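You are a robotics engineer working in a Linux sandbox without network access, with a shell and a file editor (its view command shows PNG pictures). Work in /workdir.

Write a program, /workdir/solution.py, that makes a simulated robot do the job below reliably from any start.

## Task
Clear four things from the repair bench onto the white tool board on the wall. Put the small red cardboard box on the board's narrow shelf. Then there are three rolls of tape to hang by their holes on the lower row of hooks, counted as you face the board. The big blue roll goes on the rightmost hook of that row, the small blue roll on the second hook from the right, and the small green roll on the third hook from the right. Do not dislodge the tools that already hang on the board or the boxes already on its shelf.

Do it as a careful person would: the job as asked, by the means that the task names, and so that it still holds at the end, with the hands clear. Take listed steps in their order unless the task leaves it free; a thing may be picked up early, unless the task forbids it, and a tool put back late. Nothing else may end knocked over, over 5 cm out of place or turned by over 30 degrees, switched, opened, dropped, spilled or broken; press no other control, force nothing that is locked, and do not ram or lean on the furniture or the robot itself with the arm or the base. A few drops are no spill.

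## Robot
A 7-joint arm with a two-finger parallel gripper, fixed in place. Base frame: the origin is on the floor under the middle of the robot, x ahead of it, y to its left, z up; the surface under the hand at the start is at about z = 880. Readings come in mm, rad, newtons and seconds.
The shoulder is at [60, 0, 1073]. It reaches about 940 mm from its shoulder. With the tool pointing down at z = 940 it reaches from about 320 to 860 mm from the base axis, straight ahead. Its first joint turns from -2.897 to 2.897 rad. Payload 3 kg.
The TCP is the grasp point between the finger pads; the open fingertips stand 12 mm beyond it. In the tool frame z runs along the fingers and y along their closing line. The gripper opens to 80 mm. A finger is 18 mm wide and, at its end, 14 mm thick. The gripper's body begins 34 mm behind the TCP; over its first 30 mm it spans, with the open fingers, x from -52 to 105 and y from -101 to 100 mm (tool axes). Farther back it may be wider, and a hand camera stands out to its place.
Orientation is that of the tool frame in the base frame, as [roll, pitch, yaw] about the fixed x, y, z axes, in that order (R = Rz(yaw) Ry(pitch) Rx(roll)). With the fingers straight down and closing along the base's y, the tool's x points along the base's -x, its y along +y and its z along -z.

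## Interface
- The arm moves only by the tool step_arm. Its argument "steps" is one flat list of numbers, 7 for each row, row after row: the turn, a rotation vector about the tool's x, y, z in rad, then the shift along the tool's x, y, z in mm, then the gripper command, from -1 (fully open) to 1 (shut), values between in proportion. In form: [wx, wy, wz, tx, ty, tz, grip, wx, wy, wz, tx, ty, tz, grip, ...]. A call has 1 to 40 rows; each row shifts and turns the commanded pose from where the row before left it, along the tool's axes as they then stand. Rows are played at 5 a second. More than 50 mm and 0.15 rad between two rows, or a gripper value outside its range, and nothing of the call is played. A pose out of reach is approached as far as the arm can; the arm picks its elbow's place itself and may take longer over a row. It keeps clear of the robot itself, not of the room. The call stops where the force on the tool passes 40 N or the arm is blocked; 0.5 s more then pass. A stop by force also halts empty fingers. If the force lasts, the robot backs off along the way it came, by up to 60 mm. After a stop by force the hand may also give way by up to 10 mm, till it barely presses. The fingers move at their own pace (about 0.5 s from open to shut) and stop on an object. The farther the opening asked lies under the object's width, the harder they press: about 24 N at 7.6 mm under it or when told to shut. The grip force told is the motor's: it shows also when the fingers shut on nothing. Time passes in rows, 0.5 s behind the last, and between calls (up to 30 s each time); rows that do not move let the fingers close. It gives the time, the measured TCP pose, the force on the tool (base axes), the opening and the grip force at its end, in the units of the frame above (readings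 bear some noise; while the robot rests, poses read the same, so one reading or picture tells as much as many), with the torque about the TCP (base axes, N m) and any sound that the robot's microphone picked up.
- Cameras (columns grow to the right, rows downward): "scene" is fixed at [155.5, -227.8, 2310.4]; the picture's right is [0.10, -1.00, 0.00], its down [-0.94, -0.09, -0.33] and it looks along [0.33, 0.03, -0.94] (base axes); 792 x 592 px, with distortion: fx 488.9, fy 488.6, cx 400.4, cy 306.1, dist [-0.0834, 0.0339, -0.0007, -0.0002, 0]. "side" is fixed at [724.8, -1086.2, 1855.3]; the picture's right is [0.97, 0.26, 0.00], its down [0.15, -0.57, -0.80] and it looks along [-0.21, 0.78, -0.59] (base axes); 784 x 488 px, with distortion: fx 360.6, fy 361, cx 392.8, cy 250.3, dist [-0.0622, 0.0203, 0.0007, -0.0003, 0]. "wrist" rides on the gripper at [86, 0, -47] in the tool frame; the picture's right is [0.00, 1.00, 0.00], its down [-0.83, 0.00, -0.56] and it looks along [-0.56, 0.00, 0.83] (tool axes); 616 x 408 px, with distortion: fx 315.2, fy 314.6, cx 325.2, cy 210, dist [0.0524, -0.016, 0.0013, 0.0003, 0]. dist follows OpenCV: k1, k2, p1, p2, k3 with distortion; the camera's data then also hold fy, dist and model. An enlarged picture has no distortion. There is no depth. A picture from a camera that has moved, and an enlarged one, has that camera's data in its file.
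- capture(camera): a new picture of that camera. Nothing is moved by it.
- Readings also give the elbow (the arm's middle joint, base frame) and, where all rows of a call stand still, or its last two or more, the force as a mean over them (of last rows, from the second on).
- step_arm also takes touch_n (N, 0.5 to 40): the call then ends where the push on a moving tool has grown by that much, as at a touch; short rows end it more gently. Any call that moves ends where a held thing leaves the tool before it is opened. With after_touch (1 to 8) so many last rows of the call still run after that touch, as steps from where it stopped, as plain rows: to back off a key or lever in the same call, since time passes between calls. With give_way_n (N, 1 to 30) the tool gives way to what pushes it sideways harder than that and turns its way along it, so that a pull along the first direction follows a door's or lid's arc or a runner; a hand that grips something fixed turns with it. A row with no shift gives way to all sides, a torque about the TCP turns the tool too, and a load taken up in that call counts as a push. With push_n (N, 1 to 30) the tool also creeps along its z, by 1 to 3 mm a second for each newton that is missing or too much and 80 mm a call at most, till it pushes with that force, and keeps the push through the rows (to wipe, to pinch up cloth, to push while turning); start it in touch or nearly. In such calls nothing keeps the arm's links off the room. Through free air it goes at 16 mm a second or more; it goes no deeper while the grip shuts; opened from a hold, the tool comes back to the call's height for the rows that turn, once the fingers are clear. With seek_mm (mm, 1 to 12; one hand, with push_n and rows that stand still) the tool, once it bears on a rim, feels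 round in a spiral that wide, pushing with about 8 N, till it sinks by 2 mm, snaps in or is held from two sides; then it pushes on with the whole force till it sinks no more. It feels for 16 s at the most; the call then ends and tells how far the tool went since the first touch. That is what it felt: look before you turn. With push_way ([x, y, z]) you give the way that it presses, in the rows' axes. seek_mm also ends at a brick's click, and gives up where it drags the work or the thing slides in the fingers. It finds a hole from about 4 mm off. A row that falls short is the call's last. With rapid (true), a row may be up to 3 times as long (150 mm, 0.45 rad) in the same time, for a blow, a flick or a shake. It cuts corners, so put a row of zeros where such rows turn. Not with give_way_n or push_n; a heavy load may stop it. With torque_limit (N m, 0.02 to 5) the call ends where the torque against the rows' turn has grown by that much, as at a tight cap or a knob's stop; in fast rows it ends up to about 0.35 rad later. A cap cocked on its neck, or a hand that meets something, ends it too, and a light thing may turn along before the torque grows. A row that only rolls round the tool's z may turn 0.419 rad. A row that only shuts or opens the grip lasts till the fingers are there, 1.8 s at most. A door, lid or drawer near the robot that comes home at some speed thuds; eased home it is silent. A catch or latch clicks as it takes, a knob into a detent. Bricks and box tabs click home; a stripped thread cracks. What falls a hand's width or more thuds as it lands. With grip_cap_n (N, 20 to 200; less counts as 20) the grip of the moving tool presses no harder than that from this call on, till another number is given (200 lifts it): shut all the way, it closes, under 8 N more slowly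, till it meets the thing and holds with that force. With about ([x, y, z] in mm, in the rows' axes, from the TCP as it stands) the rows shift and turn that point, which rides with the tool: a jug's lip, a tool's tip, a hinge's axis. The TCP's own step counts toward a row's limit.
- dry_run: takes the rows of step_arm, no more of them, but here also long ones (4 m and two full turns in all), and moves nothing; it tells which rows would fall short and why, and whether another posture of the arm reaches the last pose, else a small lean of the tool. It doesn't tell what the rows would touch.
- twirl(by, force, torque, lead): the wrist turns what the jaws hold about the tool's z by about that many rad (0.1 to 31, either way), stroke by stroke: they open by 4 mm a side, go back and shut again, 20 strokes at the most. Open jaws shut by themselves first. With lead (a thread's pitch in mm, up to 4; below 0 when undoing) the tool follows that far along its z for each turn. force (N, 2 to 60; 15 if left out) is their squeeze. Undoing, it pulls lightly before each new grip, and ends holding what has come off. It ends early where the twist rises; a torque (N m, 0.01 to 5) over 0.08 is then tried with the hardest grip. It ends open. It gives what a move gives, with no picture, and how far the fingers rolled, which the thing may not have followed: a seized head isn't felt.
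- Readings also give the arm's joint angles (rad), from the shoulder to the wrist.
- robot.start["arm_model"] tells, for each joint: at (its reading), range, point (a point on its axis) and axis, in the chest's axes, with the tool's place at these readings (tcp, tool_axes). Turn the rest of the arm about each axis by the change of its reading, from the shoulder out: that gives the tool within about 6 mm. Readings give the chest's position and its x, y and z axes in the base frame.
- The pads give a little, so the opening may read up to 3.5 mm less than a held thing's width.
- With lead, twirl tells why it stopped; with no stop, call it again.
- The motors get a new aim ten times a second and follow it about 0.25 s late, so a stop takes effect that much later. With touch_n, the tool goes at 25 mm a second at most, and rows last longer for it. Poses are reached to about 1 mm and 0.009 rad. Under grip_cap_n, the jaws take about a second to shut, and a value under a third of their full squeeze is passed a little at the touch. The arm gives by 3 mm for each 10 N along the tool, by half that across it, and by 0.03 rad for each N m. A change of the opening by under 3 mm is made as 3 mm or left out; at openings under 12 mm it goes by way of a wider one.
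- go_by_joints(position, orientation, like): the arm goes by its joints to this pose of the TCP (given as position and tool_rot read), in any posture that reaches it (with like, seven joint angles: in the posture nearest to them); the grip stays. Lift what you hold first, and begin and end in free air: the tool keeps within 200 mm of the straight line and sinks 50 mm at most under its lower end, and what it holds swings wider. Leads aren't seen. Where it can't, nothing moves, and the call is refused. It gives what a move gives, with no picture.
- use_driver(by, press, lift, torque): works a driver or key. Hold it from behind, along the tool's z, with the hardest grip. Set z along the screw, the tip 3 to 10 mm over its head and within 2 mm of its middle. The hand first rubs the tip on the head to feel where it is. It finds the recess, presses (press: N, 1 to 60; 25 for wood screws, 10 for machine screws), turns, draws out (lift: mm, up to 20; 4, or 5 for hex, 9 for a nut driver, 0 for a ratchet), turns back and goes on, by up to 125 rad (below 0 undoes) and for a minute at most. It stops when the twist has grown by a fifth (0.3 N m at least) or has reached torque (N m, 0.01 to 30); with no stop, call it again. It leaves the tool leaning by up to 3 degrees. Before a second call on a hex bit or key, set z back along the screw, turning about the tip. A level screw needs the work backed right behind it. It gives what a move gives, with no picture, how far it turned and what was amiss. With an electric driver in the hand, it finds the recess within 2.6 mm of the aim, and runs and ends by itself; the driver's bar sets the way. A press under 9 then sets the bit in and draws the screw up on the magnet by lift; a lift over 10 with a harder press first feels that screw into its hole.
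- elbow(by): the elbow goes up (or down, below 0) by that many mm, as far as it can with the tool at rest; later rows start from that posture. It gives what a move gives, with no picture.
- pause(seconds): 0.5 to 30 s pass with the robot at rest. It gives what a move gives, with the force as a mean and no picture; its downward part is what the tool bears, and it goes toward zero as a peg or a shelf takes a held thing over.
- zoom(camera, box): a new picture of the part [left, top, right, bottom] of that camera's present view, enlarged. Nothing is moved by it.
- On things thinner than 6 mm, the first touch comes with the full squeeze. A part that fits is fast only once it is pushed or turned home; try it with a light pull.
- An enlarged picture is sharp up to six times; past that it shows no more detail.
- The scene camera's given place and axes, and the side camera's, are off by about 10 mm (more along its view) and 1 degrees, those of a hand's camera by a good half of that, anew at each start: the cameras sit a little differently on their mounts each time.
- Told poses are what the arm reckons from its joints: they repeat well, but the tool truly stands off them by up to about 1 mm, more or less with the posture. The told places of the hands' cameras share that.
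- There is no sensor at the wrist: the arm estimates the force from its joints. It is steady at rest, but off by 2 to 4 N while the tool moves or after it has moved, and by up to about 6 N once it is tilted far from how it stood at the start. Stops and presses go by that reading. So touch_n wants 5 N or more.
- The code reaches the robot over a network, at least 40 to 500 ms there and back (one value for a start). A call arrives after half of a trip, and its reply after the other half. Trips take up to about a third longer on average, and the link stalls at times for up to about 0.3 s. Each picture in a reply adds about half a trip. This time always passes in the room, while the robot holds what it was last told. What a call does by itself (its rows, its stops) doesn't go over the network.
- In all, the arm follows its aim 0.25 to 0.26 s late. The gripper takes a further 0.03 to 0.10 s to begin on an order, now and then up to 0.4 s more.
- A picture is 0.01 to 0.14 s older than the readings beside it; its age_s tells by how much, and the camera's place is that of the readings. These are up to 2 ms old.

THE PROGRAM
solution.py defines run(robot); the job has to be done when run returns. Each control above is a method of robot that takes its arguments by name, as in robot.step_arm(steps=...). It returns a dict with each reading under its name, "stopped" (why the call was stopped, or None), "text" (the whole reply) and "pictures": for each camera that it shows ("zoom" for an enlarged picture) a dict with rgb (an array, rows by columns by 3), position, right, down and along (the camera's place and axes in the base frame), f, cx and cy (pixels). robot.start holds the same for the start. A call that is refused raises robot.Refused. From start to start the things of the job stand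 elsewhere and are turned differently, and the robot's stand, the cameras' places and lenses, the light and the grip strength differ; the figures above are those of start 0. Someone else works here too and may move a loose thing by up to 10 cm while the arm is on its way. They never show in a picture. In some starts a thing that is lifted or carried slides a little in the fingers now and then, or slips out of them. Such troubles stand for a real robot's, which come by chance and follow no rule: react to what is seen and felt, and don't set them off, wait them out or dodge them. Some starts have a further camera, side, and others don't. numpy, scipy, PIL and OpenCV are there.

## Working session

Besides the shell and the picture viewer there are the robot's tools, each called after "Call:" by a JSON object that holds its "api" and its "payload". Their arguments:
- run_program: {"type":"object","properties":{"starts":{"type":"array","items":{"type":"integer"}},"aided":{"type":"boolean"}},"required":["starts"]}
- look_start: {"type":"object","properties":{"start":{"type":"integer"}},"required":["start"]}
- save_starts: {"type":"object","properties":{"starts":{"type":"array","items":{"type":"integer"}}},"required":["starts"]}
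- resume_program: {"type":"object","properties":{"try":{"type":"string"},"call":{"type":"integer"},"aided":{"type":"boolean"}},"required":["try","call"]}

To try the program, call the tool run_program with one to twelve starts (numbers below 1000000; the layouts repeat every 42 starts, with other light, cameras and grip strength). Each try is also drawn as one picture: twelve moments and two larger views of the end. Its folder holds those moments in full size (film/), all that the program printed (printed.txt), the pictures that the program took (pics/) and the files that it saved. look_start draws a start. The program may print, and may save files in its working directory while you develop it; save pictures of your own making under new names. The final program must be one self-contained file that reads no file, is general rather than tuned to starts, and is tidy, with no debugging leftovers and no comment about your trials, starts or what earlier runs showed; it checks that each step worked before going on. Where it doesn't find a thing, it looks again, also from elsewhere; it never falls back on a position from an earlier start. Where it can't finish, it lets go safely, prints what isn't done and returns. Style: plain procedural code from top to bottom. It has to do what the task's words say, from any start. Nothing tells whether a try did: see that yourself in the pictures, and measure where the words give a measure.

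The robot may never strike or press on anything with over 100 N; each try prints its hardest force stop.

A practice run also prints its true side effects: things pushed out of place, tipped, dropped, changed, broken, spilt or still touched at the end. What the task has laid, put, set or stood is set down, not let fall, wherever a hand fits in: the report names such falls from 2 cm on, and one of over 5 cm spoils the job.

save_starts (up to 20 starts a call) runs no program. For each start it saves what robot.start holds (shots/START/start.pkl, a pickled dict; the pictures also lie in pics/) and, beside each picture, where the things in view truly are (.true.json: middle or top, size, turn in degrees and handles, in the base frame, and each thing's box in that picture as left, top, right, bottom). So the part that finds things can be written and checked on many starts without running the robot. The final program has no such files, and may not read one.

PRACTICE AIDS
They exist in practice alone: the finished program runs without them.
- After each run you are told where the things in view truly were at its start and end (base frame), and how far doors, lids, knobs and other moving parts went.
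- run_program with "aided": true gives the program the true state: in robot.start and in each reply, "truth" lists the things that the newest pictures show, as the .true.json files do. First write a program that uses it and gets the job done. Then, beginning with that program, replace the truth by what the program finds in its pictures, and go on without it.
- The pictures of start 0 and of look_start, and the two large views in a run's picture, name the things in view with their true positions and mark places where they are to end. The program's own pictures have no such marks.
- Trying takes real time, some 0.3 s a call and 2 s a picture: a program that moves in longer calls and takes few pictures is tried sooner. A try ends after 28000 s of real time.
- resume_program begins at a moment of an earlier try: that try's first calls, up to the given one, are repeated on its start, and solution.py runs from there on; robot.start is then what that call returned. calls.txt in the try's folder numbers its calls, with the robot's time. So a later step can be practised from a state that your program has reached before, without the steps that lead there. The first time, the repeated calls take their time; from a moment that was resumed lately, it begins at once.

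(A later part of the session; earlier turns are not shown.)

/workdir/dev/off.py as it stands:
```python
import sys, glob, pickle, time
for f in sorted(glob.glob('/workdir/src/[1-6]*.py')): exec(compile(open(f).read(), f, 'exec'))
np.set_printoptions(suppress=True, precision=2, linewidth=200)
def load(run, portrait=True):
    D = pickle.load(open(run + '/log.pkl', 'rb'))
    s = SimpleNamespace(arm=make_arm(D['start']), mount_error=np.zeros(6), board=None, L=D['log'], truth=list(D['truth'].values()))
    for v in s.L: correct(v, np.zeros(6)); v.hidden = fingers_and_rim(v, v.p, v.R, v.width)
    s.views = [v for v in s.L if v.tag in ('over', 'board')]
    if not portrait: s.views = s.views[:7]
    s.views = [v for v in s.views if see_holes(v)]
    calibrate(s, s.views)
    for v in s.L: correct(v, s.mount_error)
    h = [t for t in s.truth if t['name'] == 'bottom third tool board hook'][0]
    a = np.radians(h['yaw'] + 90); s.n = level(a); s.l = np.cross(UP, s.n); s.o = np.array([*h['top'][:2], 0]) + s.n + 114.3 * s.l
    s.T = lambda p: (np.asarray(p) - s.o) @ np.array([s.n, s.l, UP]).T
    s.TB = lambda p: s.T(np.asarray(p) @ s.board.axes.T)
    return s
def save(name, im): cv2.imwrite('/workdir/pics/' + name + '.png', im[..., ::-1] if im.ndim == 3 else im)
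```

Call:
{"api": "run_program", "payload": {"starts": [133,137,140,143,128,132,134,145], "aided": true}}

```text
start 133: the program ran to its end; ended at 396 s after 221 calls; force stops 0; side effects: none; picture: runs/022_start133/film.png
truly, at the start (base frame, mm): fret wire box middle [377.0, 221.0, 900.0], turned 16.0 degrees; tool board shelf top [457.0, 783.0, 1308.0], turned -45.0 degrees; insulating tape middle [297.0, 184.0, 889.0], turned 135.0 degrees; bottom second tool board hook top [376.0, 863.0, 1503.0], turned -45.0 degrees; insulating tape middle [375.0, 106.0, 889.0], turned 135.0 degrees; bottom third tool board hook top [537.0, 701.0, 1503.0], turned -45.0 degrees; masking tape middle [544.0, -7.0, 892.0], turned 135.0 degrees; bottom right tool board hook top [712.0, 517.0, 1503.0], turned -45.0 degrees; valve heater switch middle [669.0, -109.0, 972.0], turned to -18.0 degrees (shut -18.0, open 18.0); valve type dial middle [728.0, -170.0, 969.0], turned to -50.0 degrees (shut -50.0, open 50.0); solvent dish middle [628.0, -192.0, 889.0], turned -45.0 degrees; valve test button middle [799.0, -240.0, 963.0], slid to -0.0 (shut 0.0, open 3.0); valve tester middle [778.0, -141.0, 927.0], turned -45.0 degrees
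truly, at the end (base frame, mm): fret wire box middle [581.0, 646.0, 1328.0], turned -45.0 degrees; tool board shelf top [457.0, 783.0, 1308.0], turned -45.0 degrees; insulating tape middle [381.0, 868.0, 1486.0], turned 137.0 degrees; bottom second tool board hook top [376.0, 863.0, 1503.0], turned -45.0 degrees; insulating tape middle [535.0, 699.0, 1487.0], turned 139.0 degrees; bottom third tool board hook top [537.0, 701.0, 1503.0], turned -45.0 degrees; masking tape middle [706.0, 511.0, 1468.0], turned 136.0 degrees; bottom right tool board hook top [712.0, 517.0, 1503.0], turned -45.0 degrees; flat screwdriver middle [344.0, 938.0, 1607.0], turned 1.0 degrees; screw box middle [421.0, 820.0, 1330.0], turned -42.0 degrees; screw box middle [472.0, 769.0, 1330.0], turned -48.0 degrees; sleeving box middle [351.0, 889.0, 1323.0], turned -44.0 degrees; nut driver middle [612.0, 668.0, 1599.0], turned -120.0 degrees; rubber mallet middle [189.0, 1036.0, 1556.0], turned -136.0 degrees
truly, parts that move: valve heater switch turns from -18 (shut) to 18 (open) degrees: -18 at the start, -18 to -18 on the way, -18 at the end; valve type dial turns from -50 (shut) to 50 (open) degrees: -50 at the start, -50 to -50 on the way, -50 at the end; valve test button slides from 0 (shut) to 3 (open) mm: -0 at the start, -0 to -0 on the way, -0 at the end; low e tuning peg turns from 0 (shut) to 360 (open) degrees: -0 at the start, -0 to -0 on the way, -0 at the end; a string tuning peg turns from 0 (shut) to 360 (open) degrees: -0 at the start, -0 to -0 on the way, -0 at the end; d string tuning peg turns from 0 (shut) to 360 (open) degrees: -0 at the start, -0 to -0 on the way, -0 at the end; high e tuning peg turns from 0 (shut) to 360 (open) degrees: 0 at the start, 0 to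 0 on the way, 0 at the end; g string tuning peg turns from 0 (shut) to 360 (open) degrees: 0 at the start, 0 to 0 on the way, 0 at the end
All four things are on the tool board.

start 137: the program ran to its end; ended at 442 s after 244 calls; force stops 0; side effects: none; picture: runs/022_start137/film.png
truly, at the start (base frame, mm): fret wire box middle [435.0, 186.0, 900.0], turned 36.0 degrees; tool board shelf top [457.0, 783.0, 1308.0], turned -45.0 degrees; insulating tape middle [297.0, 184.0, 889.0], turned 135.0 degrees; bottom second tool board hook top [376.0, 863.0, 1503.0], turned -45.0 degrees; insulating tape middle [375.0, 106.0, 889.0], turned 135.0 degrees; bottom third tool board hook top [537.0, 701.0, 1503.0], turned -45.0 degrees; masking tape middle [544.0, -7.0, 892.0], turned 135.0 degrees; bottom right tool board hook top [712.0, 517.0, 1503.0], turned -45.0 degrees; valve heater switch middle [669.0, -109.0, 972.0], turned to -18.0 degrees (shut -18.0, open 18.0); valve type dial middle [728.0, -170.0, 969.0], turned to -50.0 degrees (shut -50.0, open 50.0); solvent dish middle [628.0, -192.0, 889.0], turned -45.0 degrees; valve test button middle [799.0, -240.0, 963.0], slid to -0.0 (shut 0.0, open 3.0); valve tester middle [778.0, -141.0, 927.0], turned -45.0 degrees
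truly, at the end (base frame, mm): fret wire box middle [579.0, 646.0, 1328.0], turned -45.0 degrees; tool board shelf top [457.0, 783.0, 1308.0], turned -45.0 degrees; insulating tape middle [381.0, 868.0, 1486.0], turned 137.0 degrees; bottom second tool board hook top [376.0, 863.0, 1503.0], turned -45.0 degrees; insulating tape middle [533.0, 697.0, 1486.0], turned 134.0 degrees; bottom third tool board hook top [537.0, 701.0, 1503.0], turned -45.0 degrees; masking tape middle [704.0, 510.0, 1468.0], turned 136.0 degrees; bottom right tool board hook top [712.0, 517.0, 1503.0], turned -45.0 degrees; flat screwdriver middle [344.0, 938.0, 1607.0], turned 1.0 degrees; screw box middle [421.0, 820.0, 1330.0], turned -42.0 degrees; screw box middle [472.0, 769.0, 1330.0], turned -48.0 degrees; sleeving box middle [351.0, 889.0, 1323.0], turned -44.0 degrees; nut driver middle [612.0, 668.0, 1599.0], turned -120.0 degrees; rubber mallet middle [189.0, 1036.0, 1556.0], turned -136.0 degrees
truly, parts that move: valve heater switch turns from -18 (shut) to 18 (open) degrees: -18 at the start, -18 to -18 on the way, -18 at the end; valve type dial turns from -50 (shut) to 50 (open) degrees: -50 at the start, -50 to -50 on the way, -50 at the end; valve test button slides from 0 (shut) to 3 (open) mm: -0 at the start, -0 to -0 on the way, -0 at the end; low e tuning peg turns from 0 (shut) to 360 (open) degrees: -0 at the start, -0 to -0 on the way, -0 at the end; a string tuning peg turns from 0 (shut) to 360 (open) degrees: -0 at the start, -0 to -0 on the way, -0 at the end; d string tuning peg turns from 0 (shut) to 360 (open) degrees: -0 at the start, -0 to -0 on the way, -0 at the end; high e tuning peg turns from 0 (shut) to 360 (open) degrees: 0 at the start, 0 to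 0 on the way, 0 at the end; g string tuning peg turns from 0 (shut) to 360 (open) degrees: 0 at the start, 0 to 0 on the way, 0 at the end
Trouble with the small blue roll: it slipped out of the fingers.
All four things are on the tool board.

start 140: the program ran to its end; ended at 364 s after 222 calls; force stops 0; side effects: none; picture: runs/022_start140/film.png
truly, at the start (base frame, mm): fret wire box middle [516.0, 109.0, 900.0], turned -46.0 degrees; tool board shelf top [528.0, 712.0, 1308.0], turned -45.0 degrees; insulating tape middle [368.0, 113.0, 889.0], turned 135.0 degrees; bottom second tool board hook top [447.0, 792.0, 1503.0], turned -45.0 degrees; insulating tape middle [445.0, 35.0, 889.0], turned 135.0 degrees; bottom third tool board hook top [608.0, 630.0, 1503.0], turned -45.0 degrees; masking tape middle [615.0, -78.0, 892.0], turned 135.0 degrees; bottom right tool board hook top [783.0, 446.0, 1503.0], turned -45.0 degrees; soldering station switch middle [598.0, 198.0, 917.0], turned to -18.0 degrees (shut -18.0, open 18.0); clamped jack plug middle [684.0, 94.0, 921.0], turned -45.0 degrees; iron temperature knob middle [563.0, 237.0, 915.0], turned to -0.0 degrees (shut -135.0, open 135.0); soldering station middle [589.0, 292.0, 922.0], turned -45.0 degrees
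truly, at the end (base frame, mm): fret wire box middle [650.0, 571.0, 1328.0], turned 135.0 degrees; tool board shelf top [528.0, 712.0, 1308.0], turned -45.0 degrees; insulating tape middle [455.0, 800.0, 1486.0], turned 154.0 degrees; bottom second tool board hook top [447.0, 792.0, 1503.0], turned -45.0 degrees; insulating tape middle [603.0, 626.0, 1487.0], turned 136.0 degrees; bottom third tool board hook top [608.0, 630.0, 1503.0], turned -45.0 degrees; masking tape middle [778.0, 441.0, 1467.0], turned 132.0 degrees; bottom right tool board hook top [783.0, 446.0, 1503.0], turned -45.0 degrees; flat screwdriver middle [415.0, 867.0, 1607.0], turned 1.0 degrees; screw box middle [491.0, 749.0, 1330.0], turned -42.0 degrees; screw box middle [542.0, 698.0, 1330.0], turned -48.0 degrees; sleeving box middle [422.0, 818.0, 1323.0], turned -44.0 degrees; nut driver middle [683.0, 597.0, 1599.0], turned -120.0 degrees; rubber mallet middle [260.0, 965.0, 1556.0], turned -136.0 degrees
truly, parts that move: soldering station switch turns from -18 (shut) to 18 (open) degrees: -18 at the start, -18 to -18 on the way, -18 at the end; iron temperature knob turns from -135 (shut) to 135 (open) degrees: -0 at the start, -0 to -0 on the way, -0 at the end; low e tuning peg turns from 0 (shut) to 360 (open) degrees: -0 at the start, -0 to -0 on the way, -0 at the end; a string tuning peg turns from 0 (shut) to 360 (open) degrees: -0 at the start, -0 to -0 on the way, -0 at the end; high e tuning peg turns from 0 (shut) to 360 (open) degrees: 0 at the start, 0 to 0 on the way, 0 at the end; d string tuning peg turns from 0 (shut) to 360 (open) degrees: -0 at the start, -0 to -0 on the way, -0 at the end; g string tuning peg turns from 0 (shut) to 360 (open) degrees: 0 at the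 start, 0 to 0 on the way, 0 at the end; high e guitar string turns from -1 (shut) to 1 (open) degrees: 0 at the start, 0 to 0 on the way, 0 at the end
All four things are on the tool board.

start 143: the program ran to its end; ended at 362 s after 222 calls; force stops 0; side effects: none; picture: runs/022_start143/film.png
truly, at the start (base frame, mm): fret wire box middle [548.0, 80.0, 900.0], turned 121.0 degrees; tool board shelf top [528.0, 712.0, 1308.0], turned -45.0 degrees; insulating tape middle [368.0, 113.0, 889.0], turned 135.0 degrees; bottom second tool board hook top [447.0, 792.0, 1503.0], turned -45.0 degrees; insulating tape middle [445.0, 35.0, 889.0], turned 135.0 degrees; bottom third tool board hook top [608.0, 630.0, 1503.0], turned -45.0 degrees; masking tape middle [615.0, -78.0, 892.0], turned 135.0 degrees; bottom right tool board hook top [783.0, 446.0, 1503.0], turned -45.0 degrees; soldering station switch middle [598.0, 198.0, 917.0], turned to -18.0 degrees (shut -18.0, open 18.0); clamped jack plug middle [684.0, 94.0, 921.0], turned -45.0 degrees; iron temperature knob middle [563.0, 237.0, 915.0], turned to -0.0 degrees (shut -135.0, open 135.0); boxed valve middle [950.0, 207.0, 1480.0], turned -45.0 degrees; soldering station middle [589.0, 292.0, 922.0], turned -45.0 degrees; valve heater switch middle [740.0, -179.0, 972.0], turned to -18.0 degrees (shut -18.0, open 18.0)
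truly, at the end (base frame, mm): fret wire box middle [650.0, 573.0, 1328.0], turned 135.0 degrees; tool board shelf top [528.0, 712.0, 1308.0], turned -45.0 degrees; insulating tape middle [452.0, 797.0, 1486.0], turned 134.0 degrees; bottom second tool board hook top [447.0, 792.0, 1503.0], turned -45.0 degrees; insulating tape middle [605.0, 627.0, 1487.0], turned 136.0 degrees; bottom third tool board hook top [608.0, 630.0, 1503.0], turned -45.0 degrees; masking tape middle [778.0, 440.0, 1467.0], turned 132.0 degrees; bottom right tool board hook top [783.0, 446.0, 1503.0], turned -45.0 degrees; flat screwdriver middle [415.0, 867.0, 1607.0], turned 1.0 degrees; screw box middle [491.0, 749.0, 1330.0], turned -42.0 degrees; screw box middle [542.0, 698.0, 1330.0], turned -48.0 degrees; sleeving box middle [422.0, 818.0, 1323.0], turned -44.0 degrees; nut driver middle [683.0, 597.0, 1599.0], turned -120.0 degrees; rubber mallet middle [260.0, 965.0, 1556.0], turned -136.0 degrees
truly, parts that move: soldering station switch turns from -18 (shut) to 18 (open) degrees: -18 at the start, -18 to -18 on the way, -18 at the end; iron temperature knob turns from -135 (shut) to 135 (open) degrees: -0 at the start, -0 to -0 on the way, -0 at the end; valve heater switch turns from -18 (shut) to 18 (open) degrees: -18 at the start, -18 to -18 on the way, -18 at the end; low e tuning peg turns from 0 (shut) to 360 (open) degrees: -0 at the start, -0 to -0 on the way, -0 at the end; a string tuning peg turns from 0 (shut) to 360 (open) degrees: -0 at the start, -0 to -0 on the way, -0 at the end; high e tuning peg turns from 0 (shut) to 360 (open) degrees: 0 at the start, 0 to 0 on the way, 0 at the end; d string tuning peg turns from 0 (shut) to 360 (open) degrees: -0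 at the start, -0 to -0 on the way, -0 at the end; b string tuning peg turns from 0 (shut) to 360 (open) degrees: 0 at the start, 0 to 0 on the way, 0 at the end
All four things are on the tool board.

start 128: the program ran to its end; ended at 379 s after 237 calls; force stops 2, the hardest at 40 N; side effects: none; picture: runs/022_start128/film.png
truly, at the start (base frame, mm): fret wire box middle [394.0, -286.0, 900.0], turned 173.0 degrees; insulating tape middle [290.0, -230.0, 889.0], turned 90.0 degrees; bottom second tool board hook top [826.0, 194.0, 1503.0], turned -90.0 degrees; insulating tape middle [290.0, -340.0, 889.0], turned 90.0 degrees; bottom third tool board hook top [826.0, -34.0, 1503.0], turned -90.0 degrees; masking tape middle [330.0, -540.0, 892.0], turned 90.0 degrees; bottom right tool board hook top [819.0, -288.0, 1503.0], turned -90.0 degrees; screw box middle [827.0, 60.0, 1330.0], turned -93.0 degrees; d string tuning peg middle [520.0, -55.0, 979.0], turned to -0.0 degrees (shut 0.0, open 360.0); a string tuning peg middle [520.0, -15.0, 979.0], turned to -0.0 degrees (shut 0.0, open 360.0); low e tuning peg middle [520.0, 25.0, 979.0], turned to -0.0 degrees (shut 0.0, open 360.0); screw box middle [827.0, 132.0, 1330.0], turned -87.0 degrees; g string tuning peg middle [400.0, -55.0, 979.0], turned to 0.0 degrees (shut 0.0, open 360.0); b string tuning peg middle [400.0, -15.0, 979.0], turned to 0.0 degrees (shut 0.0, open 360.0); soldering iron middle [568.0, -197.0, 929.0], turned 0.0 degrees; high e tuning peg middle [400.0, 25.0, 979.0], turned to 0.0 degrees (shut 0.0, open 360.0)
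truly, at the end (base frame, mm): fret wire box middle [812.0, -104.0, 1328.0], turned 89.0 degrees; tool board shelf top [827.0, 80.0, 1308.0], turned -90.0 degrees; insulating tape middle [818.0, 194.0, 1487.0], turned 96.0 degrees; bottom second tool board hook top [826.0, 194.0, 1503.0], turned -90.0 degrees; insulating tape middle [821.0, -34.0, 1486.0], turned 88.0 degrees; bottom third tool board hook top [826.0, -34.0, 1503.0], turned -90.0 degrees; masking tape middle [808.0, -288.0, 1469.0], turned 90.0 degrees; bottom right tool board hook top [819.0, -288.0, 1503.0], turned -90.0 degrees; flat screwdriver middle [856.0, 270.0, 1607.0], turned -44.0 degrees; screw box middle [827.0, 132.0, 1330.0], turned -87.0 degrees; screw box middle [827.0, 60.0, 1330.0], turned -93.0 degrees; sleeving box middle [827.0, 230.0, 1323.0], turned -89.0 degrees; rubber mallet middle [816.0, 448.0, 1556.0], turned 179.0 degrees; nut driver middle [855.0, -111.0, 1599.0], turned -165.0 degrees
truly, parts that move: d string tuning peg turns from 0 (shut) to 360 (open) degrees: -0 at the start, -0 to -0 on the way, -0 at the end; a string tuning peg turns from 0 (shut) to 360 (open) degrees: -0 at the start, -0 to -0 on the way, -0 at the end; low e tuning peg turns from 0 (shut) to 360 (open) degrees: -0 at the start, -0 to -0 on the way, -0 at the end; g string tuning peg turns from 0 (shut) to 360 (open) degrees: 0 at the start, 0 to 0 on the way, 0 at the end; b string tuning peg turns from 0 (shut) to 360 (open) degrees: 0 at the start, 0 to 0 on the way, 0 at the end; high e tuning peg turns from 0 (shut) to 360 (open) degrees: 0 at the start, 0 to 0 on the way, 0 at the end; high e guitar string turns from -1 (shut) to 1 (open) degrees: 0 at the start, 0 to 0 on the way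, 0 at the end; b guitar string turns from -1 (shut) to 1 (open) degrees: 0 at the start, 0 to 0 on the way, 0 at the end
Trouble with the big blue roll: it is no longer where it was.
Trouble with the small blue roll: something was in the way.
All four things are on the tool board.

start 132: the program ran to its end; ended at 302 s after 171 calls; force stops 0; side effects: none; picture: runs/022_start132/film.png
truly, at the start (base frame, mm): fret wire box middle [490.0, 60.0, 900.0], turned -98.0 degrees; tool board shelf top [528.0, 641.0, 1308.0], turned -45.0 degrees; insulating tape middle [368.0, 42.0, 889.0], turned 135.0 degrees; bottom second tool board hook top [447.0, 721.0, 1503.0], turned -45.0 degrees; insulating tape middle [445.0, -35.0, 889.0], turned 135.0 degrees; bottom third tool board hook top [608.0, 560.0, 1503.0], turned -45.0 degrees; masking tape middle [615.0, -148.0, 892.0], turned 135.0 degrees; bottom right tool board hook top [783.0, 375.0, 1503.0], turned -45.0 degrees; soldering station switch middle [598.0, 127.0, 917.0], turned to -18.0 degrees (shut -18.0, open 18.0); spare knob middle [965.0, 120.0, 1212.0], turned -23.0 degrees; iron temperature knob middle [563.0, 167.0, 915.0], turned to -0.0 degrees (shut -135.0, open 135.0); clamped jack plug middle [684.0, 23.0, 921.0], turned -45.0 degrees; boxed valve middle [950.0, 136.0, 1480.0], turned -45.0 degrees; soldering station middle [589.0, 221.0, 922.0], turned -45.0 degrees; spare knob middle [990.0, 94.0, 1212.0], turned -73.0 degrees; soldering iron middle [541.0, 262.0, 929.0], turned 45.0 degrees
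truly, at the end (base frame, mm): fret wire box middle [650.0, 503.0, 1328.0], turned 135.0 degrees; tool board shelf top [528.0, 641.0, 1308.0], turned -45.0 degrees; insulating tape middle [441.0, 717.0, 1487.0], turned -21.0 degrees; bottom second tool board hook top [447.0, 721.0, 1503.0], turned -45.0 degrees; insulating tape middle [604.0, 555.0, 1487.0], turned 136.0 degrees; bottom third tool board hook top [608.0, 560.0, 1503.0], turned -45.0 degrees; masking tape middle [777.0, 369.0, 1468.0], turned 136.0 degrees; bottom right tool board hook top [783.0, 375.0, 1503.0], turned -45.0 degrees; flat screwdriver middle [415.0, 797.0, 1607.0], turned 1.0 degrees; screw box middle [491.0, 678.0, 1330.0], turned -42.0 degrees; screw box middle [542.0, 627.0, 1330.0], turned -48.0 degrees; sleeving box middle [422.0, 747.0, 1323.0], turned -44.0 degrees; nut driver middle [683.0, 526.0, 1599.0], turned -120.0 degrees; rubber mallet middle [260.0, 894.0, 1556.0], turned -136.0 degrees
truly, parts that move: soldering station switch turns from -18 (shut) to 18 (open) degrees: -18 at the start, -18 to -18 on the way, -18 at the end; iron temperature knob turns from -135 (shut) to 135 (open) degrees: -0 at the start, -0 to -0 on the way, -0 at the end; low e tuning peg turns from 0 (shut) to 360 (open) degrees: -0 at the start, -0 to -0 on the way, -0 at the end; a string tuning peg turns from 0 (shut) to 360 (open) degrees: -0 at the start, -0 to -0 on the way, -0 at the end; high e tuning peg turns from 0 (shut) to 360 (open) degrees: 0 at the start, 0 to 0 on the way, 0 at the end; d string tuning peg turns from 0 (shut) to 360 (open) degrees: -0 at the start, -0 to -0 on the way, -0 at the end; g string tuning peg turns from 0 (shut) to 360 (open) degrees: 0 at the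 start, 0 to 0 on the way, 0 at the end; high e guitar string turns from -1 (shut) to 1 (open) degrees: 0 at the start, 0 to 0 on the way, 0 at the end
All four things are on the tool board.

start 134: the program ran to its end; ended at 359 s after 220 calls; force stops 0; side effects: none; picture: runs/022_start134/film.png
truly, at the start (base frame, mm): fret wire box middle [399.0, -272.0, 900.0], turned 134.0 degrees; tool board shelf top [827.0, 130.0, 1308.0], turned -90.0 degrees; insulating tape middle [290.0, -180.0, 889.0], turned 90.0 degrees; bottom second tool board hook top [826.0, 244.0, 1503.0], turned -90.0 degrees; insulating tape middle [290.0, -290.0, 889.0], turned 90.0 degrees; bottom third tool board hook top [826.0, 16.0, 1503.0], turned -90.0 degrees; masking tape middle [330.0, -490.0, 892.0], turned 90.0 degrees; bottom right tool board hook top [819.0, -238.0, 1503.0], turned -90.0 degrees; screw box middle [827.0, 110.0, 1330.0], turned -93.0 degrees; d string tuning peg middle [520.0, -5.0, 979.0], turned to -0.0 degrees (shut 0.0, open 360.0); a string tuning peg middle [520.0, 35.0, 979.0], turned to -0.0 degrees (shut 0.0, open 360.0); low e tuning peg middle [520.0, 75.0, 979.0], turned to -0.0 degrees (shut 0.0, open 360.0); screw box middle [827.0, 182.0, 1330.0], turned -87.0 degrees; g string tuning peg middle [400.0, -5.0, 979.0], turned to 0.0 degrees (shut 0.0, open 360.0); soldering iron middle [568.0, -147.0, 929.0], turned 0.0 degrees; b string tuning peg middle [400.0, 35.0, 979.0], turned to 0.0 degrees (shut 0.0, open 360.0)
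truly, at the end (base frame, mm): fret wire box middle [814.0, -56.0, 1328.0], turned 90.0 degrees; tool board shelf top [827.0, 130.0, 1308.0], turned -90.0 degrees; insulating tape middle [819.0, 245.0, 1487.0], turned -57.0 degrees; bottom second tool board hook top [826.0, 244.0, 1503.0], turned -90.0 degrees; insulating tape middle [836.0, 15.0, 1486.0], turned 89.0 degrees; bottom third tool board hook top [826.0, 16.0, 1503.0], turned -90.0 degrees; masking tape middle [809.0, -238.0, 1468.0], turned 91.0 degrees; bottom right tool board hook top [819.0, -238.0, 1503.0], turned -90.0 degrees; flat screwdriver middle [856.0, 320.0, 1607.0], turned -44.0 degrees; screw box middle [827.0, 182.0, 1330.0], turned -87.0 degrees; screw box middle [827.0, 110.0, 1330.0], turned -93.0 degrees; sleeving box middle [827.0, 280.0, 1323.0], turned -89.0 degrees; nut driver middle [855.0, -61.0, 1599.0], turned -165.0 degrees; rubber mallet middle [816.0, 498.0, 1556.0], turned 179.0 degrees
truly, parts that move: d string tuning peg turns from 0 (shut) to 360 (open) degrees: -0 at the start, -0 to -0 on the way, -0 at the end; a string tuning peg turns from 0 (shut) to 360 (open) degrees: -0 at the start, -0 to -0 on the way, -0 at the end; low e tuning peg turns from 0 (shut) to 360 (open) degrees: -0 at the start, -0 to -0 on the way, -0 at the end; g string tuning peg turns from 0 (shut) to 360 (open) degrees: 0 at the start, 0 to 0 on the way, 0 at the end; b string tuning peg turns from 0 (shut) to 360 (open) degrees: 0 at the start, 0 to 0 on the way, 0 at the end; low e guitar string turns from -1 (shut) to 1 (open) degrees: 0 at the start, 0 to 0 on the way, 0 at the end; high e guitar string turns from -1 (shut) to 1 (open) degrees: 0 at the start, 0 to 0 on the way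, 0 at the end; b guitar string turns from -1 (shut) to 1 (open) degrees: 0 at the start, 0 to 0 on the way, 0 at the end
Trouble with the big blue roll: it slipped out of the fingers.
Trouble with the small blue roll: it slipped out of the fingers.
All four things are on the tool board.

start 145: the program ran to its end; ended at 319 s after 171 calls; force stops 0; side effects: none; picture: runs/022_start145/film.png
truly, at the start (base frame, mm): fret wire box middle [487.0, 12.0, 900.0], turned 135.0 degrees; tool board shelf top [528.0, 641.0, 1308.0], turned -45.0 degrees; insulating tape middle [368.0, 42.0, 889.0], turned 135.0 degrees; bottom second tool board hook top [447.0, 721.0, 1503.0], turned -45.0 degrees; insulating tape middle [445.0, -35.0, 889.0], turned 135.0 degrees; bottom third tool board hook top [608.0, 560.0, 1503.0], turned -45.0 degrees; masking tape middle [615.0, -148.0, 892.0], turned 135.0 degrees; bottom right tool board hook top [783.0, 375.0, 1503.0], turned -45.0 degrees; soldering station switch middle [598.0, 127.0, 917.0], turned to -18.0 degrees (shut -18.0, open 18.0); spare knob middle [965.0, 120.0, 1212.0], turned -23.0 degrees; iron temperature knob middle [563.0, 167.0, 915.0], turned to -0.0 degrees (shut -135.0, open 135.0); clamped jack plug middle [684.0, 23.0, 921.0], turned -45.0 degrees; boxed valve middle [950.0, 136.0, 1480.0], turned -45.0 degrees; spare knob middle [990.0, 94.0, 1212.0], turned -73.0 degrees; soldering station middle [589.0, 221.0, 922.0], turned -45.0 degrees; soldering iron middle [541.0, 262.0, 929.0], turned 45.0 degrees
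truly, at the end (base frame, mm): fret wire box middle [656.0, 511.0, 1328.0], turned 137.0 degrees; tool board shelf top [528.0, 641.0, 1308.0], turned -45.0 degrees; insulating tape middle [442.0, 716.0, 1486.0], turned 81.0 degrees; bottom second tool board hook top [447.0, 721.0, 1503.0], turned -45.0 degrees; insulating tape middle [604.0, 556.0, 1486.0], turned 129.0 degrees; bottom third tool board hook top [608.0, 560.0, 1503.0], turned -45.0 degrees; masking tape middle [777.0, 370.0, 1467.0], turned 136.0 degrees; bottom right tool board hook top [783.0, 375.0, 1503.0], turned -45.0 degrees; flat screwdriver middle [415.0, 797.0, 1607.0], turned 1.0 degrees; screw box middle [491.0, 678.0, 1330.0], turned -42.0 degrees; screw box middle [542.0, 627.0, 1330.0], turned -48.0 degrees; sleeving box middle [422.0, 747.0, 1323.0], turned -44.0 degrees; nut driver middle [683.0, 526.0, 1599.0], turned -120.0 degrees; rubber mallet middle [260.0, 894.0, 1556.0], turned -136.0 degrees
truly, parts that move: soldering station switch turns from -18 (shut) to 18 (open) degrees: -18 at the start, -18 to -18 on the way, -18 at the end; iron temperature knob turns from -135 (shut) to 135 (open) degrees: -0 at the start, -0 to -0 on the way, -0 at the end; low e tuning peg turns from 0 (shut) to 360 (open) degrees: -0 at the start, -0 to -0 on the way, -0 at the end; a string tuning peg turns from 0 (shut) to 360 (open) degrees: -0 at the start, -0 to -0 on the way, -0 at the end; high e tuning peg turns from 0 (shut) to 360 (open) degrees: 0 at the start, 0 to 0 on the way, 0 at the end; d string tuning peg turns from 0 (shut) to 360 (open) degrees: -0 at the start, -0 to -0 on the way, -0 at the end; g string tuning peg turns from 0 (shut) to 360 (open) degrees: 0 at the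 start, 0 to 0 on the way, 0 at the end; high e guitar string turns from -1 (shut) to 1 (open) degrees: 0 at the start, 0 to 0 on the way, 0 at the end
All four things are on the tool board.
```

```bash
cd /workdir; cat runs/022_start128/dev.txt; echo; cat runs/022_start134/dev.txt; echo; cat runs/022_start137/dev.txt
```

```text
shelf 98.0 1300.5 [-184, 28] hooks [[93.6, -286.1, 1519.6, 1501.1, 24.1], [79.7, -34.0, 1519.6, 1500.6, 0.0], [82.1, 194.2, 1519.6, 1500.6, 0.0]] edge 222.0
the red box [ 394.9 -285.5  900.9] [90.1 40.6 38.7] bench 881.5 tops 2472
   grasp cost 29 [12.  0. 12.] pitch 0
   let go at [ 798.  -104.5 1339.1] w 39.2 stretch 656 [-0.2  0.2  0.   1.3  0.1  0.9 -1.7]
the big blue roll [ 330.2 -540.   893. ] [55.7 41.2 24.1] bench 881.0 tops 2288
   grasp cost 0 [-0. 47.  4.] pitch 0
Trouble with the big blue roll: it is no longer where it was.
the big blue roll [ 285.  -566.1  893.1] [55.7 41.2 24.1] bench 881.0 tops 1821
   grasp cost 0 [  0. -47.   4.] pitch 0
   let go at [ 808.5 -287.7 1470.1] w 18.5 stretch 646 [-0.3  0.3  0.   1.2  1.5  0.3 -2.1]
the small blue roll [ 290.5 -340.1  889.7] [30.4 20.4 19.4] bench 880.0 tops 1062
   grasp cost 0 [0. 0. 5.] pitch 0
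   in hand 53 [  8.5   0.  -10.2] -12.7 [ 8.2  0.  -4.1] err [  8.   -0.5 -10.9]
   in hand 54 [0. 0. 0.] 0.0 [ 8.2  0.  -4.1] err [  8.9  -0.2 -10. ]
      stop: stopped in row 13: the force on the tool passed its limit at 40 N (the readings are from after the stop); the commanded pose is now the measured one [ 824.  -37. 1515.] [-0.8  1.8 -2.6] w 59.5
   line off [-2.4 -0.2 -0.1] [-0.4  0.3  0.4  1.2 -0.   0.3  0.1] [-0.8  1.8 -2.6] stopped in row 13: the force o
   in hand 55 [0. 0. 0.] 0.0 [ 8.2  0.  -4.1] err [  8.2  -0.3 -10.8]
      stop: stopped in row 5: the force on the tool changed by as much as was asked; the commanded pose now lies on the row's line, as far along as the tool got [ 823.  -36. 1508.] [-3.6  0.8 -0.3] w 59.5
   line off [-3.9  0.1 14.1] [-0.4  0.3  0.4  1.2  0.   0.3  0.1] [-3.6  0.8 -0.3] stopped in row 5: the force on
      stop: stopped in row 4: the force on the tool changed by as much as was asked; the commanded pose now lies on the row's line, as far along as the tool got [ 822.  -36. 1505.] [-5.7  0.3 -0.6] w 59.5
   line off [-4.8  0.4 10.8] [-0.4  0.3  0.4  1.2  0.   0.3  0.1] [-5.7  0.3 -0.6] stopped in row 4: the force on
Trouble with the small blue roll: something was in the way.
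      stop: stopped in row 2: the force on the tool passed its limit at 40 N (the readings are from after the stop); the commanded pose is now the measured one [ 822.  -36. 1506.] [-2.7  0.8  1.4] w 59.5
   line off [-2.2  0.6 -9.2] [-0.4  0.3  0.4  1.2  0.   0.3  0.1] [-2.7  0.8  1.4] stopped in row 2: the force on
   in hand 56 [0. 0. 0.] 0.0 [ 8.2  0.  -4.1] err [  8.8   0.4 -10.2]
   in hand 57 [0. 0. 0.] 0.0 [ 8.2  0.  -4.1] err [  8.3   0.4 -10.3]
      stop: stopped in row 3: the force on the tool changed by as much as was asked; the commanded pose now lies on the row's line, as far along as the tool got [ 292. -333.  901.] [-2.   1.8  5.1] w 59.5
   line off [ 0.   0.5 20.5] [-0.8 -0.1 -0.2  2.8 -0.5  0.4 -1.8] [-2.   1.8  5.1] stopped in row 3: the force on
   let go at [ 290.5 -339.7  907.2] w 59.5 stretch 292 [-0.8 -0.1 -0.2  2.8 -0.5  0.4 -1.8]
the small blue roll [ 293.5 -331.7  890. ] [30.4 20.4 19. ] bench 880.5 tops 1026
   grasp cost 0 [0. 0. 6.] pitch 0
   let go at [ 820.8  -35.1 1488.1] w 61.6 stretch 639 [-0.   0.3  0.1  1.4  0.6 -0.1 -1.6]
the small green roll [ 290.6 -230.   889.9] [31.4 19.9 18.9] bench 880.5 tops 1003
   grasp cost 0 [0. 0. 6.] pitch 0
   let go at [ 818.3  193.5 1487.8] w 61.2 stretch 659 [ 0.1  0.3  0.1  1.2 -1.3  0.2 -0.9]
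All four things are on the tool board.
real 773 s

shelf 98.0 1299.4 [-133, 79] hooks [[94.5, -236.8, 1519.4, 1500.4, 23.3], [80.5, 16.2, 1519.4, 1499.4, 0.0], [82.1, 244.5, 1519.4, 1499.4, 0.0]] edge 220.0
the red box [ 399.  -271.5  900.5] [89.  40.4 39.1] bench 880.9000000000001 tops 2585
   grasp cost 220 [12. -0. 12.] pitch 0
   let go at [ 798.2  -55.  1338.2] w 39.2 stretch 651 [-0.1  0.2 -0.   1.3  0.1  0.9 -1.7]
the big blue roll [ 330.  -489.4  892.8] [55.6 41.3 23.8] bench 880.9000000000001 tops 2293
   grasp cost 3 [ 0. 47.  4.] pitch 0
      stop: stopped in row 4: the held thing left the tool; the commanded pose is now the measured one [ 289. -512.  986.] [ 1.4 -0.4  0.1] w 0.0
   line off [  -0.3    1.  -141.2] [-1.   0.1 -0.2  2.1  0.   0.9 -0.1] [ 1.4 -0.4  0.1] stopped in row 4: the held thi
Trouble with the big blue roll: it slipped out of the fingers.
the big blue roll [ 330.5 -488.9  892.9] [55.6 41.3 23.9] bench 880.9000000000001 tops 2289
   grasp cost 0 [ -0. -47.   4.] pitch 0
   in hand 42 [0.  0.  3.6] 3.5 [ -0.3 -46.9   8. ] err [-0.7 -0.8  3.3]
   in hand 44 [0. 0. 0.] 0.0 [ -0.3 -46.9   8. ] err [-0.2 -1.   3.2]
      stop: stopped in row 7: the force on the tool changed by as much as was asked; the commanded pose now lies on the row's line, as far along as the tool got [ 800. -204. 1437.] [ 7.1 -1.2 -1.8] w 15.8
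   line off [-0.4  0.5  2.8] [-0.2  0.3 -0.   1.3  1.7  0.3 -2.5] [ 7.1 -1.2 -1.8] stopped in row 7: the force on
   let go at [ 809.  -236.4 1470.8] w 15.8 stretch 627 [-0.2  0.3 -0.   1.3  1.7  0.3 -2.5]
the small blue roll [ 289.8 -289.5  889.6] [30.3 20.5 19.3] bench 879.9000000000001 tops 919
   grasp cost 0 [0. 0. 5.] pitch 0
      stop: stopped in row 7: the held thing left the tool; the commanded pose is now the measured one [ 290. -288. 1085.] [ 0.7 -1.2 -0.3] w 0.0
   line off [  0.5   1.1 -40.1] [-0.7 -0.6 -0.2  2.6 -0.1  1.1 -2.1] [ 0.7 -1.2 -0.3] stopped in row 7: the held thi
Trouble with the small blue roll: it slipped out of the fingers.
the small blue roll [ 329.  -303.1  889.3] [30.3 20.4 19.8] bench 879.4000000000001 tops 1590
   grasp cost 0 [0. 0. 5.] pitch 0
   in hand 63 [ 7.1  0.  -9.7] -13.5 [ 6.8  0.  -5.3] err [ 8.   0.8 -9.8]
   in hand 64 [-5.8  0.   9.6] 13.0 [1.  0.  4.3] err [ 2.   0.  -0.5]
   in hand 65 [ 4.1  0.  -6.7] -9.9 [ 5.1  0.  -2.4] err [ 5.9  0.2 -6.9]
   let go at [ 819.7   16.  1486.9] w 61.2 stretch 657 [-0.   0.3  0.1  1.3  0.7  0.3 -0.2]
the small green roll [ 289.9 -179.5  890.1] [31.3 20.  18.4] bench 880.9000000000001 tops 949
   grasp cost 6 [0. 0. 6.] pitch 0
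   line off [ 0.4 -0.2  9.4] [ 0.3 -1.  -1.2  3.  -1.1  1.  -3.6] [ 0.4 -0.8  0.2] 
   let go at [ 817.7  244.8 1487.5] w 60.5 stretch 672 [ 0.3  0.4  0.   1.1 -1.2  0.3 -0.9]
All four things are on the tool board.
real 643 s

  refused [ 277.  538. 1434.] [ 1.4  0.1  0.   0.9 -0.6  1.6  0.7] [ 1.4 -0.1  0.1  1.8 -1.6  1.4  0.2] it found no way there; nothing
shelf 97.0 1299.9 [-38, 176] hooks [[90.1, -140.8, 1520.0, 1502.0, 22.1], [80.8, 114.5, 1520.0, 1500.5, 0.0], [79.2, 343.5, 1520.0, 1500.5, 0.0]] edge 272.0
the red box [435.3 186.7 900.7] [89.8 39.5 40.2] bench 880.5999999999999 tops 2842
   grasp cost 34 [ 0.  0. 12.] pitch 0
   line off [-0.6 -0.   3.5] [ 0.9  0.5  0.1  0.9 -0.2  1.  -1.4] [0.7 2.7 3.5] 
   let go at [ 565.1  632.  1341. ] w 38.6 stretch 700 [ 0.9  0.5  0.1  0.9 -0.2  1.  -1.4]
   line off [-1.1 -1.5 -2.6] [ 0.9  0.6  0.1  0.8 -0.2  1.  -1.4] [-4.5 -4.1 -1.6] 
   line off [ 1.2  2.  -1.5] [ 0.9  0.5  0.1  0.9 -0.2  1.  -1.4] [-1.1  2.  -3.1] 
the big blue roll [545.   -6.3 892.3] [55.8 41.2 24.4] bench 880.0999999999999 tops 2278
   grasp cost 0 [-0. 47.  4.] pitch 0
   in hand 36 [0.3 0.  3.1] 2.3 [ 0.5 47.   7.3] err [0.8 0.9 3. ]
   let go at [ 709.1  513.4 1469.4] w 18.7 stretch 677 [ 0.7  0.5  0.1  1.   1.1  0.  -0.4]
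the small blue roll [375.4 106.8 889.4] [30.5 20.3 19.6] bench 879.5999999999999 tops 1257
   grasp cost 0 [0. 0. 5.] pitch 0
      stop: stopped in row 4: the held thing left the tool; the commanded pose is now the measured one [374. 107. 998.] [ 0.7  0.  -1.9] w 0.0
   line off [  -1.7    0.2 -126.3] [ 0.5 -0.6 -0.2  2.8 -0.2  0.9 -1.6] [ 0.7  0.  -1.9] stopped in row 4: the held thi
Trouble with the small blue roll: it slipped out of the fingers.
the small blue roll [374.  106.4 889.1] [30.6 20.4 20. ] bench 879.0999999999999 tops 1091
   grasp cost 0 [0. 0. 5.] pitch 0
   in hand 55 [0.9 0.  3.3] 0.8 [0.7 0.  8.3] err [0.7 0.3 0.6]
   let go at [ 533.   697.7 1487.2] w 59.3 stretch 708 [ 0.8  0.7  0.2  0.7 -0.9  0.3 -0.3]
the small green roll [297.4 184.6 889.5] [31.4 20.  18.7] bench 880.0999999999999 tops 1146
   grasp cost 25 [-1.  0.  6.] pitch 12
   in hand 72 [-3.   0.  13.3] 0.1 [-4.4  0.  19.9] err [ 0.1  0.2 -0.3]
      stop: stopped in row 7: the force on the tool changed by as much as was asked; the commanded pose now lies on the row's line, as far along as the tool got [ 505. -102.  910.] [0.9 0.5 1.4] w 60.5
   line off [0.4 0.1 3.2] [-0.2  0.1 -0.1  2.4  0.   0.9  0.1] [0.9 0.5 1.4] stopped in row 7: the force on
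   let go at [ 504.9 -102.6  889.7] w 60.5 stretch 416 [-0.2  0.1 -0.1  2.4  0.   0.9  0.1]
the small green roll [ 505.  -101.9  889.2] [31.6 20.  19.3] bench 879.5999999999999 tops 1266
   grasp cost 200 [-19.   0.  34.] pitch 90
  refused [ 373.  526. 1174.] [-0.8 -0.4  1.1  2.2  0.8  1.3  0.1] [-0.8  0.5  1.9  2.3 -0.   0.2  0.5] it found no way there; nothing
  go [ 227.  691. 1556.] [ 0.4  0.3  1.2  1.2  2.   0.2 -1. ] [ 0.3  0.8  1.6  1.4 -0.2 -0.3  0.6] gap 274 low 1137 
      stop: stopped in row 3: the force on the tool changed by as much as was asked; the commanded pose now lies on the row's line, as far along as the tool got [ 336.  800. 1486.] [3.9 3.4 0.2] w 17.9
   line off [ 7.3 19.4 10. ] [ 0.9  1.   1.4  0.6  0.5  0.2 -0.3] [3.9 3.4 0.2] stopped in row 3: the force on
   let go at [ 350.6  833.3 1504.4] w 17.9 stretch 718 [ 0.9  1.   1.3  0.5  0.5  0.2 -0.2]
All four things are on the tool board.
real 795 s
```

```bash
cd /workdir; cat dev/hand.py; cat dev/t26.py; python dev/hand.py 022_start128 51 52 53 54 55 56 2>&1 | tail
```

```text
exec(open('/workdir/dev/off.py').read())
D=pickle.load(open(sys.argv[1]+'/log.pkl','rb')); L=D['log']; s=SimpleNamespace(**D['s'])
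sel=[int(v) for v in sys.argv[2].split(',')] if sys.argv[2][0].isdigit() else [i for i,v in enumerate(L) if any(k in v.tag for k in sys.argv[2].split(','))]
cols=int(sys.argv[3]) if len(sys.argv)>3 else 3
ims=[]
def draw(im,v,th,col):
    h=cv2.convexHull(project(v,corners(th)).astype(np.float32)).round().astype(np.int32); cv2.polylines(im,[h],True,col,1)
    if th.roll:
        face=np.sign((v.eye-th.centre)@th.axes[:,2])*th.size[2]/2
        cv2.polylines(im,[project(v,th.centre+circle(th.size[1],face)@th.axes.T).round().astype(np.int32)],True,col,1)
for i in sel:
    v=L[i]; im=v.rgb.copy()
    cv2.drawContours(im,cv2.findContours(v.hidden.astype(np.uint8),cv2.RETR_LIST,cv2.CHAIN_APPROX_NONE)[0],-1,(90,90,90),1)
    th=None
    if hasattr(v,'held'):
        for h,col in ((v.before,(255,255,0)),(v.held,(0,255,255))):
            th=altered(h,centre=v.p+v.R@h.centre,axes=v.R@h.axes); draw(im,v,th,col)
    if hasattr(v,'thing'): th=v.thing; draw(im,v,th,(255,255,0))
    if th:
        for e in colour_edges(s,v,th,10)[:2]:
            for u,w in e.round().astype(int): im[min(w,407),min(u,615)]=(255,0,255)
    cv2.putText(im,f'{i} {v.tag}',(5,25),0,0.7,(255,255,0),2)
    ims.append(cv2.resize(im,(616,408) if cols<=3 else (462,306),interpolation=cv2.INTER_AREA))
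while len(ims)%cols: ims.append(ims[0]*0)
save('m0',np.vstack([np.hstack(ims[j:j+cols]) for j in range(0,len(ims),cols)]))
print(sel)
exec(open('/workdir/dev/off.py').read())
for run in sorted(glob.glob(sys.argv[1])):
    try: D=pickle.load(open(run+'/log.pkl','rb'))
    except Exception as e: continue
    L=D['log']; seq=[]
    for k,v in enumerate(L):
        if not v.tag.startswith('hand'): continue
        h=v.before; c=v.p+v.R@h.centre
        ts=[t for t in v.truth if ('tape' in t['name'] if h.roll else 'fret wire' in t['name'])]
        if not ts: continue
        t=min(ts,key=lambda t:np.linalg.norm(t['centre']-c)); loc=(t['centre']-v.p)@v.R
        if v.tag=='hand ref': seq.append([h.name[4:]+str(k),loc,[]])
        elif seq: seq[-1][2].append(loc-seq[-1][1])
    out=[]
    for n,l0,ds in seq:
        if not ds: out.append(n+' LOST'); continue
        steps=np.diff(np.vstack([np.zeros(3),ds]),axis=0)
        big=[(i,np.round(d[[0,2]],1).tolist()) for i,d in enumerate(steps) if np.linalg.norm(d[[0,2]])>2]
        if big: out.append('%s z0=%.0f %s/%d'%(n,l0[2],big,len(ds)))
    print(run[5:],len(seq),'; '.join(out))
Traceback (most recent call last):
  File "/workdir/dev/hand.py", line 2, in <module>
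    D=pickle.load(open(sys.argv[1]+'/log.pkl','rb')); L=D['log']; s=SimpleNamespace(**D['s'])
                  ~~~~^^^^^^^^^^^^^^^^^^^^^^^^^^^^^
FileNotFoundError: [Errno 2] No such file or directory: '022_start128/log.pkl'
```

```bash
cd /workdir; python dev/hand.py runs/022_start128 52,53,54,55,56,57 2>&1 | tail -3; cp pics/m0.png pics/m1.png; python dev/hand.py runs/022_start134 62,63,64,65 2 | tail -3; cat dev/off.py
```

```text
[52, 53, 54, 55, 56, 57]
[62, 63, 64, 65]
import sys, glob, pickle, time
for f in sorted(glob.glob('/workdir/src/[1-6]*.py')): exec(compile(open(f).read(), f, 'exec'))
np.set_printoptions(suppress=True, precision=2, linewidth=200)
def load(run, portrait=True):
    D = pickle.load(open(run + '/log.pkl', 'rb'))
    s = SimpleNamespace(arm=make_arm(D['start']), mount_error=np.zeros(6), board=None, L=D['log'], truth=list(D['truth'].values()))
    for v in s.L: correct(v, np.zeros(6)); v.hidden = fingers_and_rim(v, v.p, v.R, v.width)
    s.views = [v for v in s.L if v.tag in ('over', 'board')]
    if not portrait: s.views = s.views[:7]
    s.views = [v for v in s.views if see_holes(v)]
    calibrate(s, s.views)
    for v in s.L: correct(v, s.mount_error)
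    h = [t for t in s.truth if t['name'] == 'bottom third tool board hook'][0]
    a = np.radians(h['yaw'] + 90); s.n = level(a); s.l = np.cross(UP, s.n); s.o = np.array([*h['top'][:2], 0]) + s.n + 114.3 * s.l
    s.T = lambda p: (np.asarray(p) - s.o) @ np.array([s.n, s.l, UP]).T
    s.TB = lambda p: s.T(np.asarray(p) @ s.board.axes.T)
    return s
def save(name, im): cv2.imwrite('/workdir/pics/' + name + '.png', im[..., ::-1] if im.ndim == 3 else im)
```

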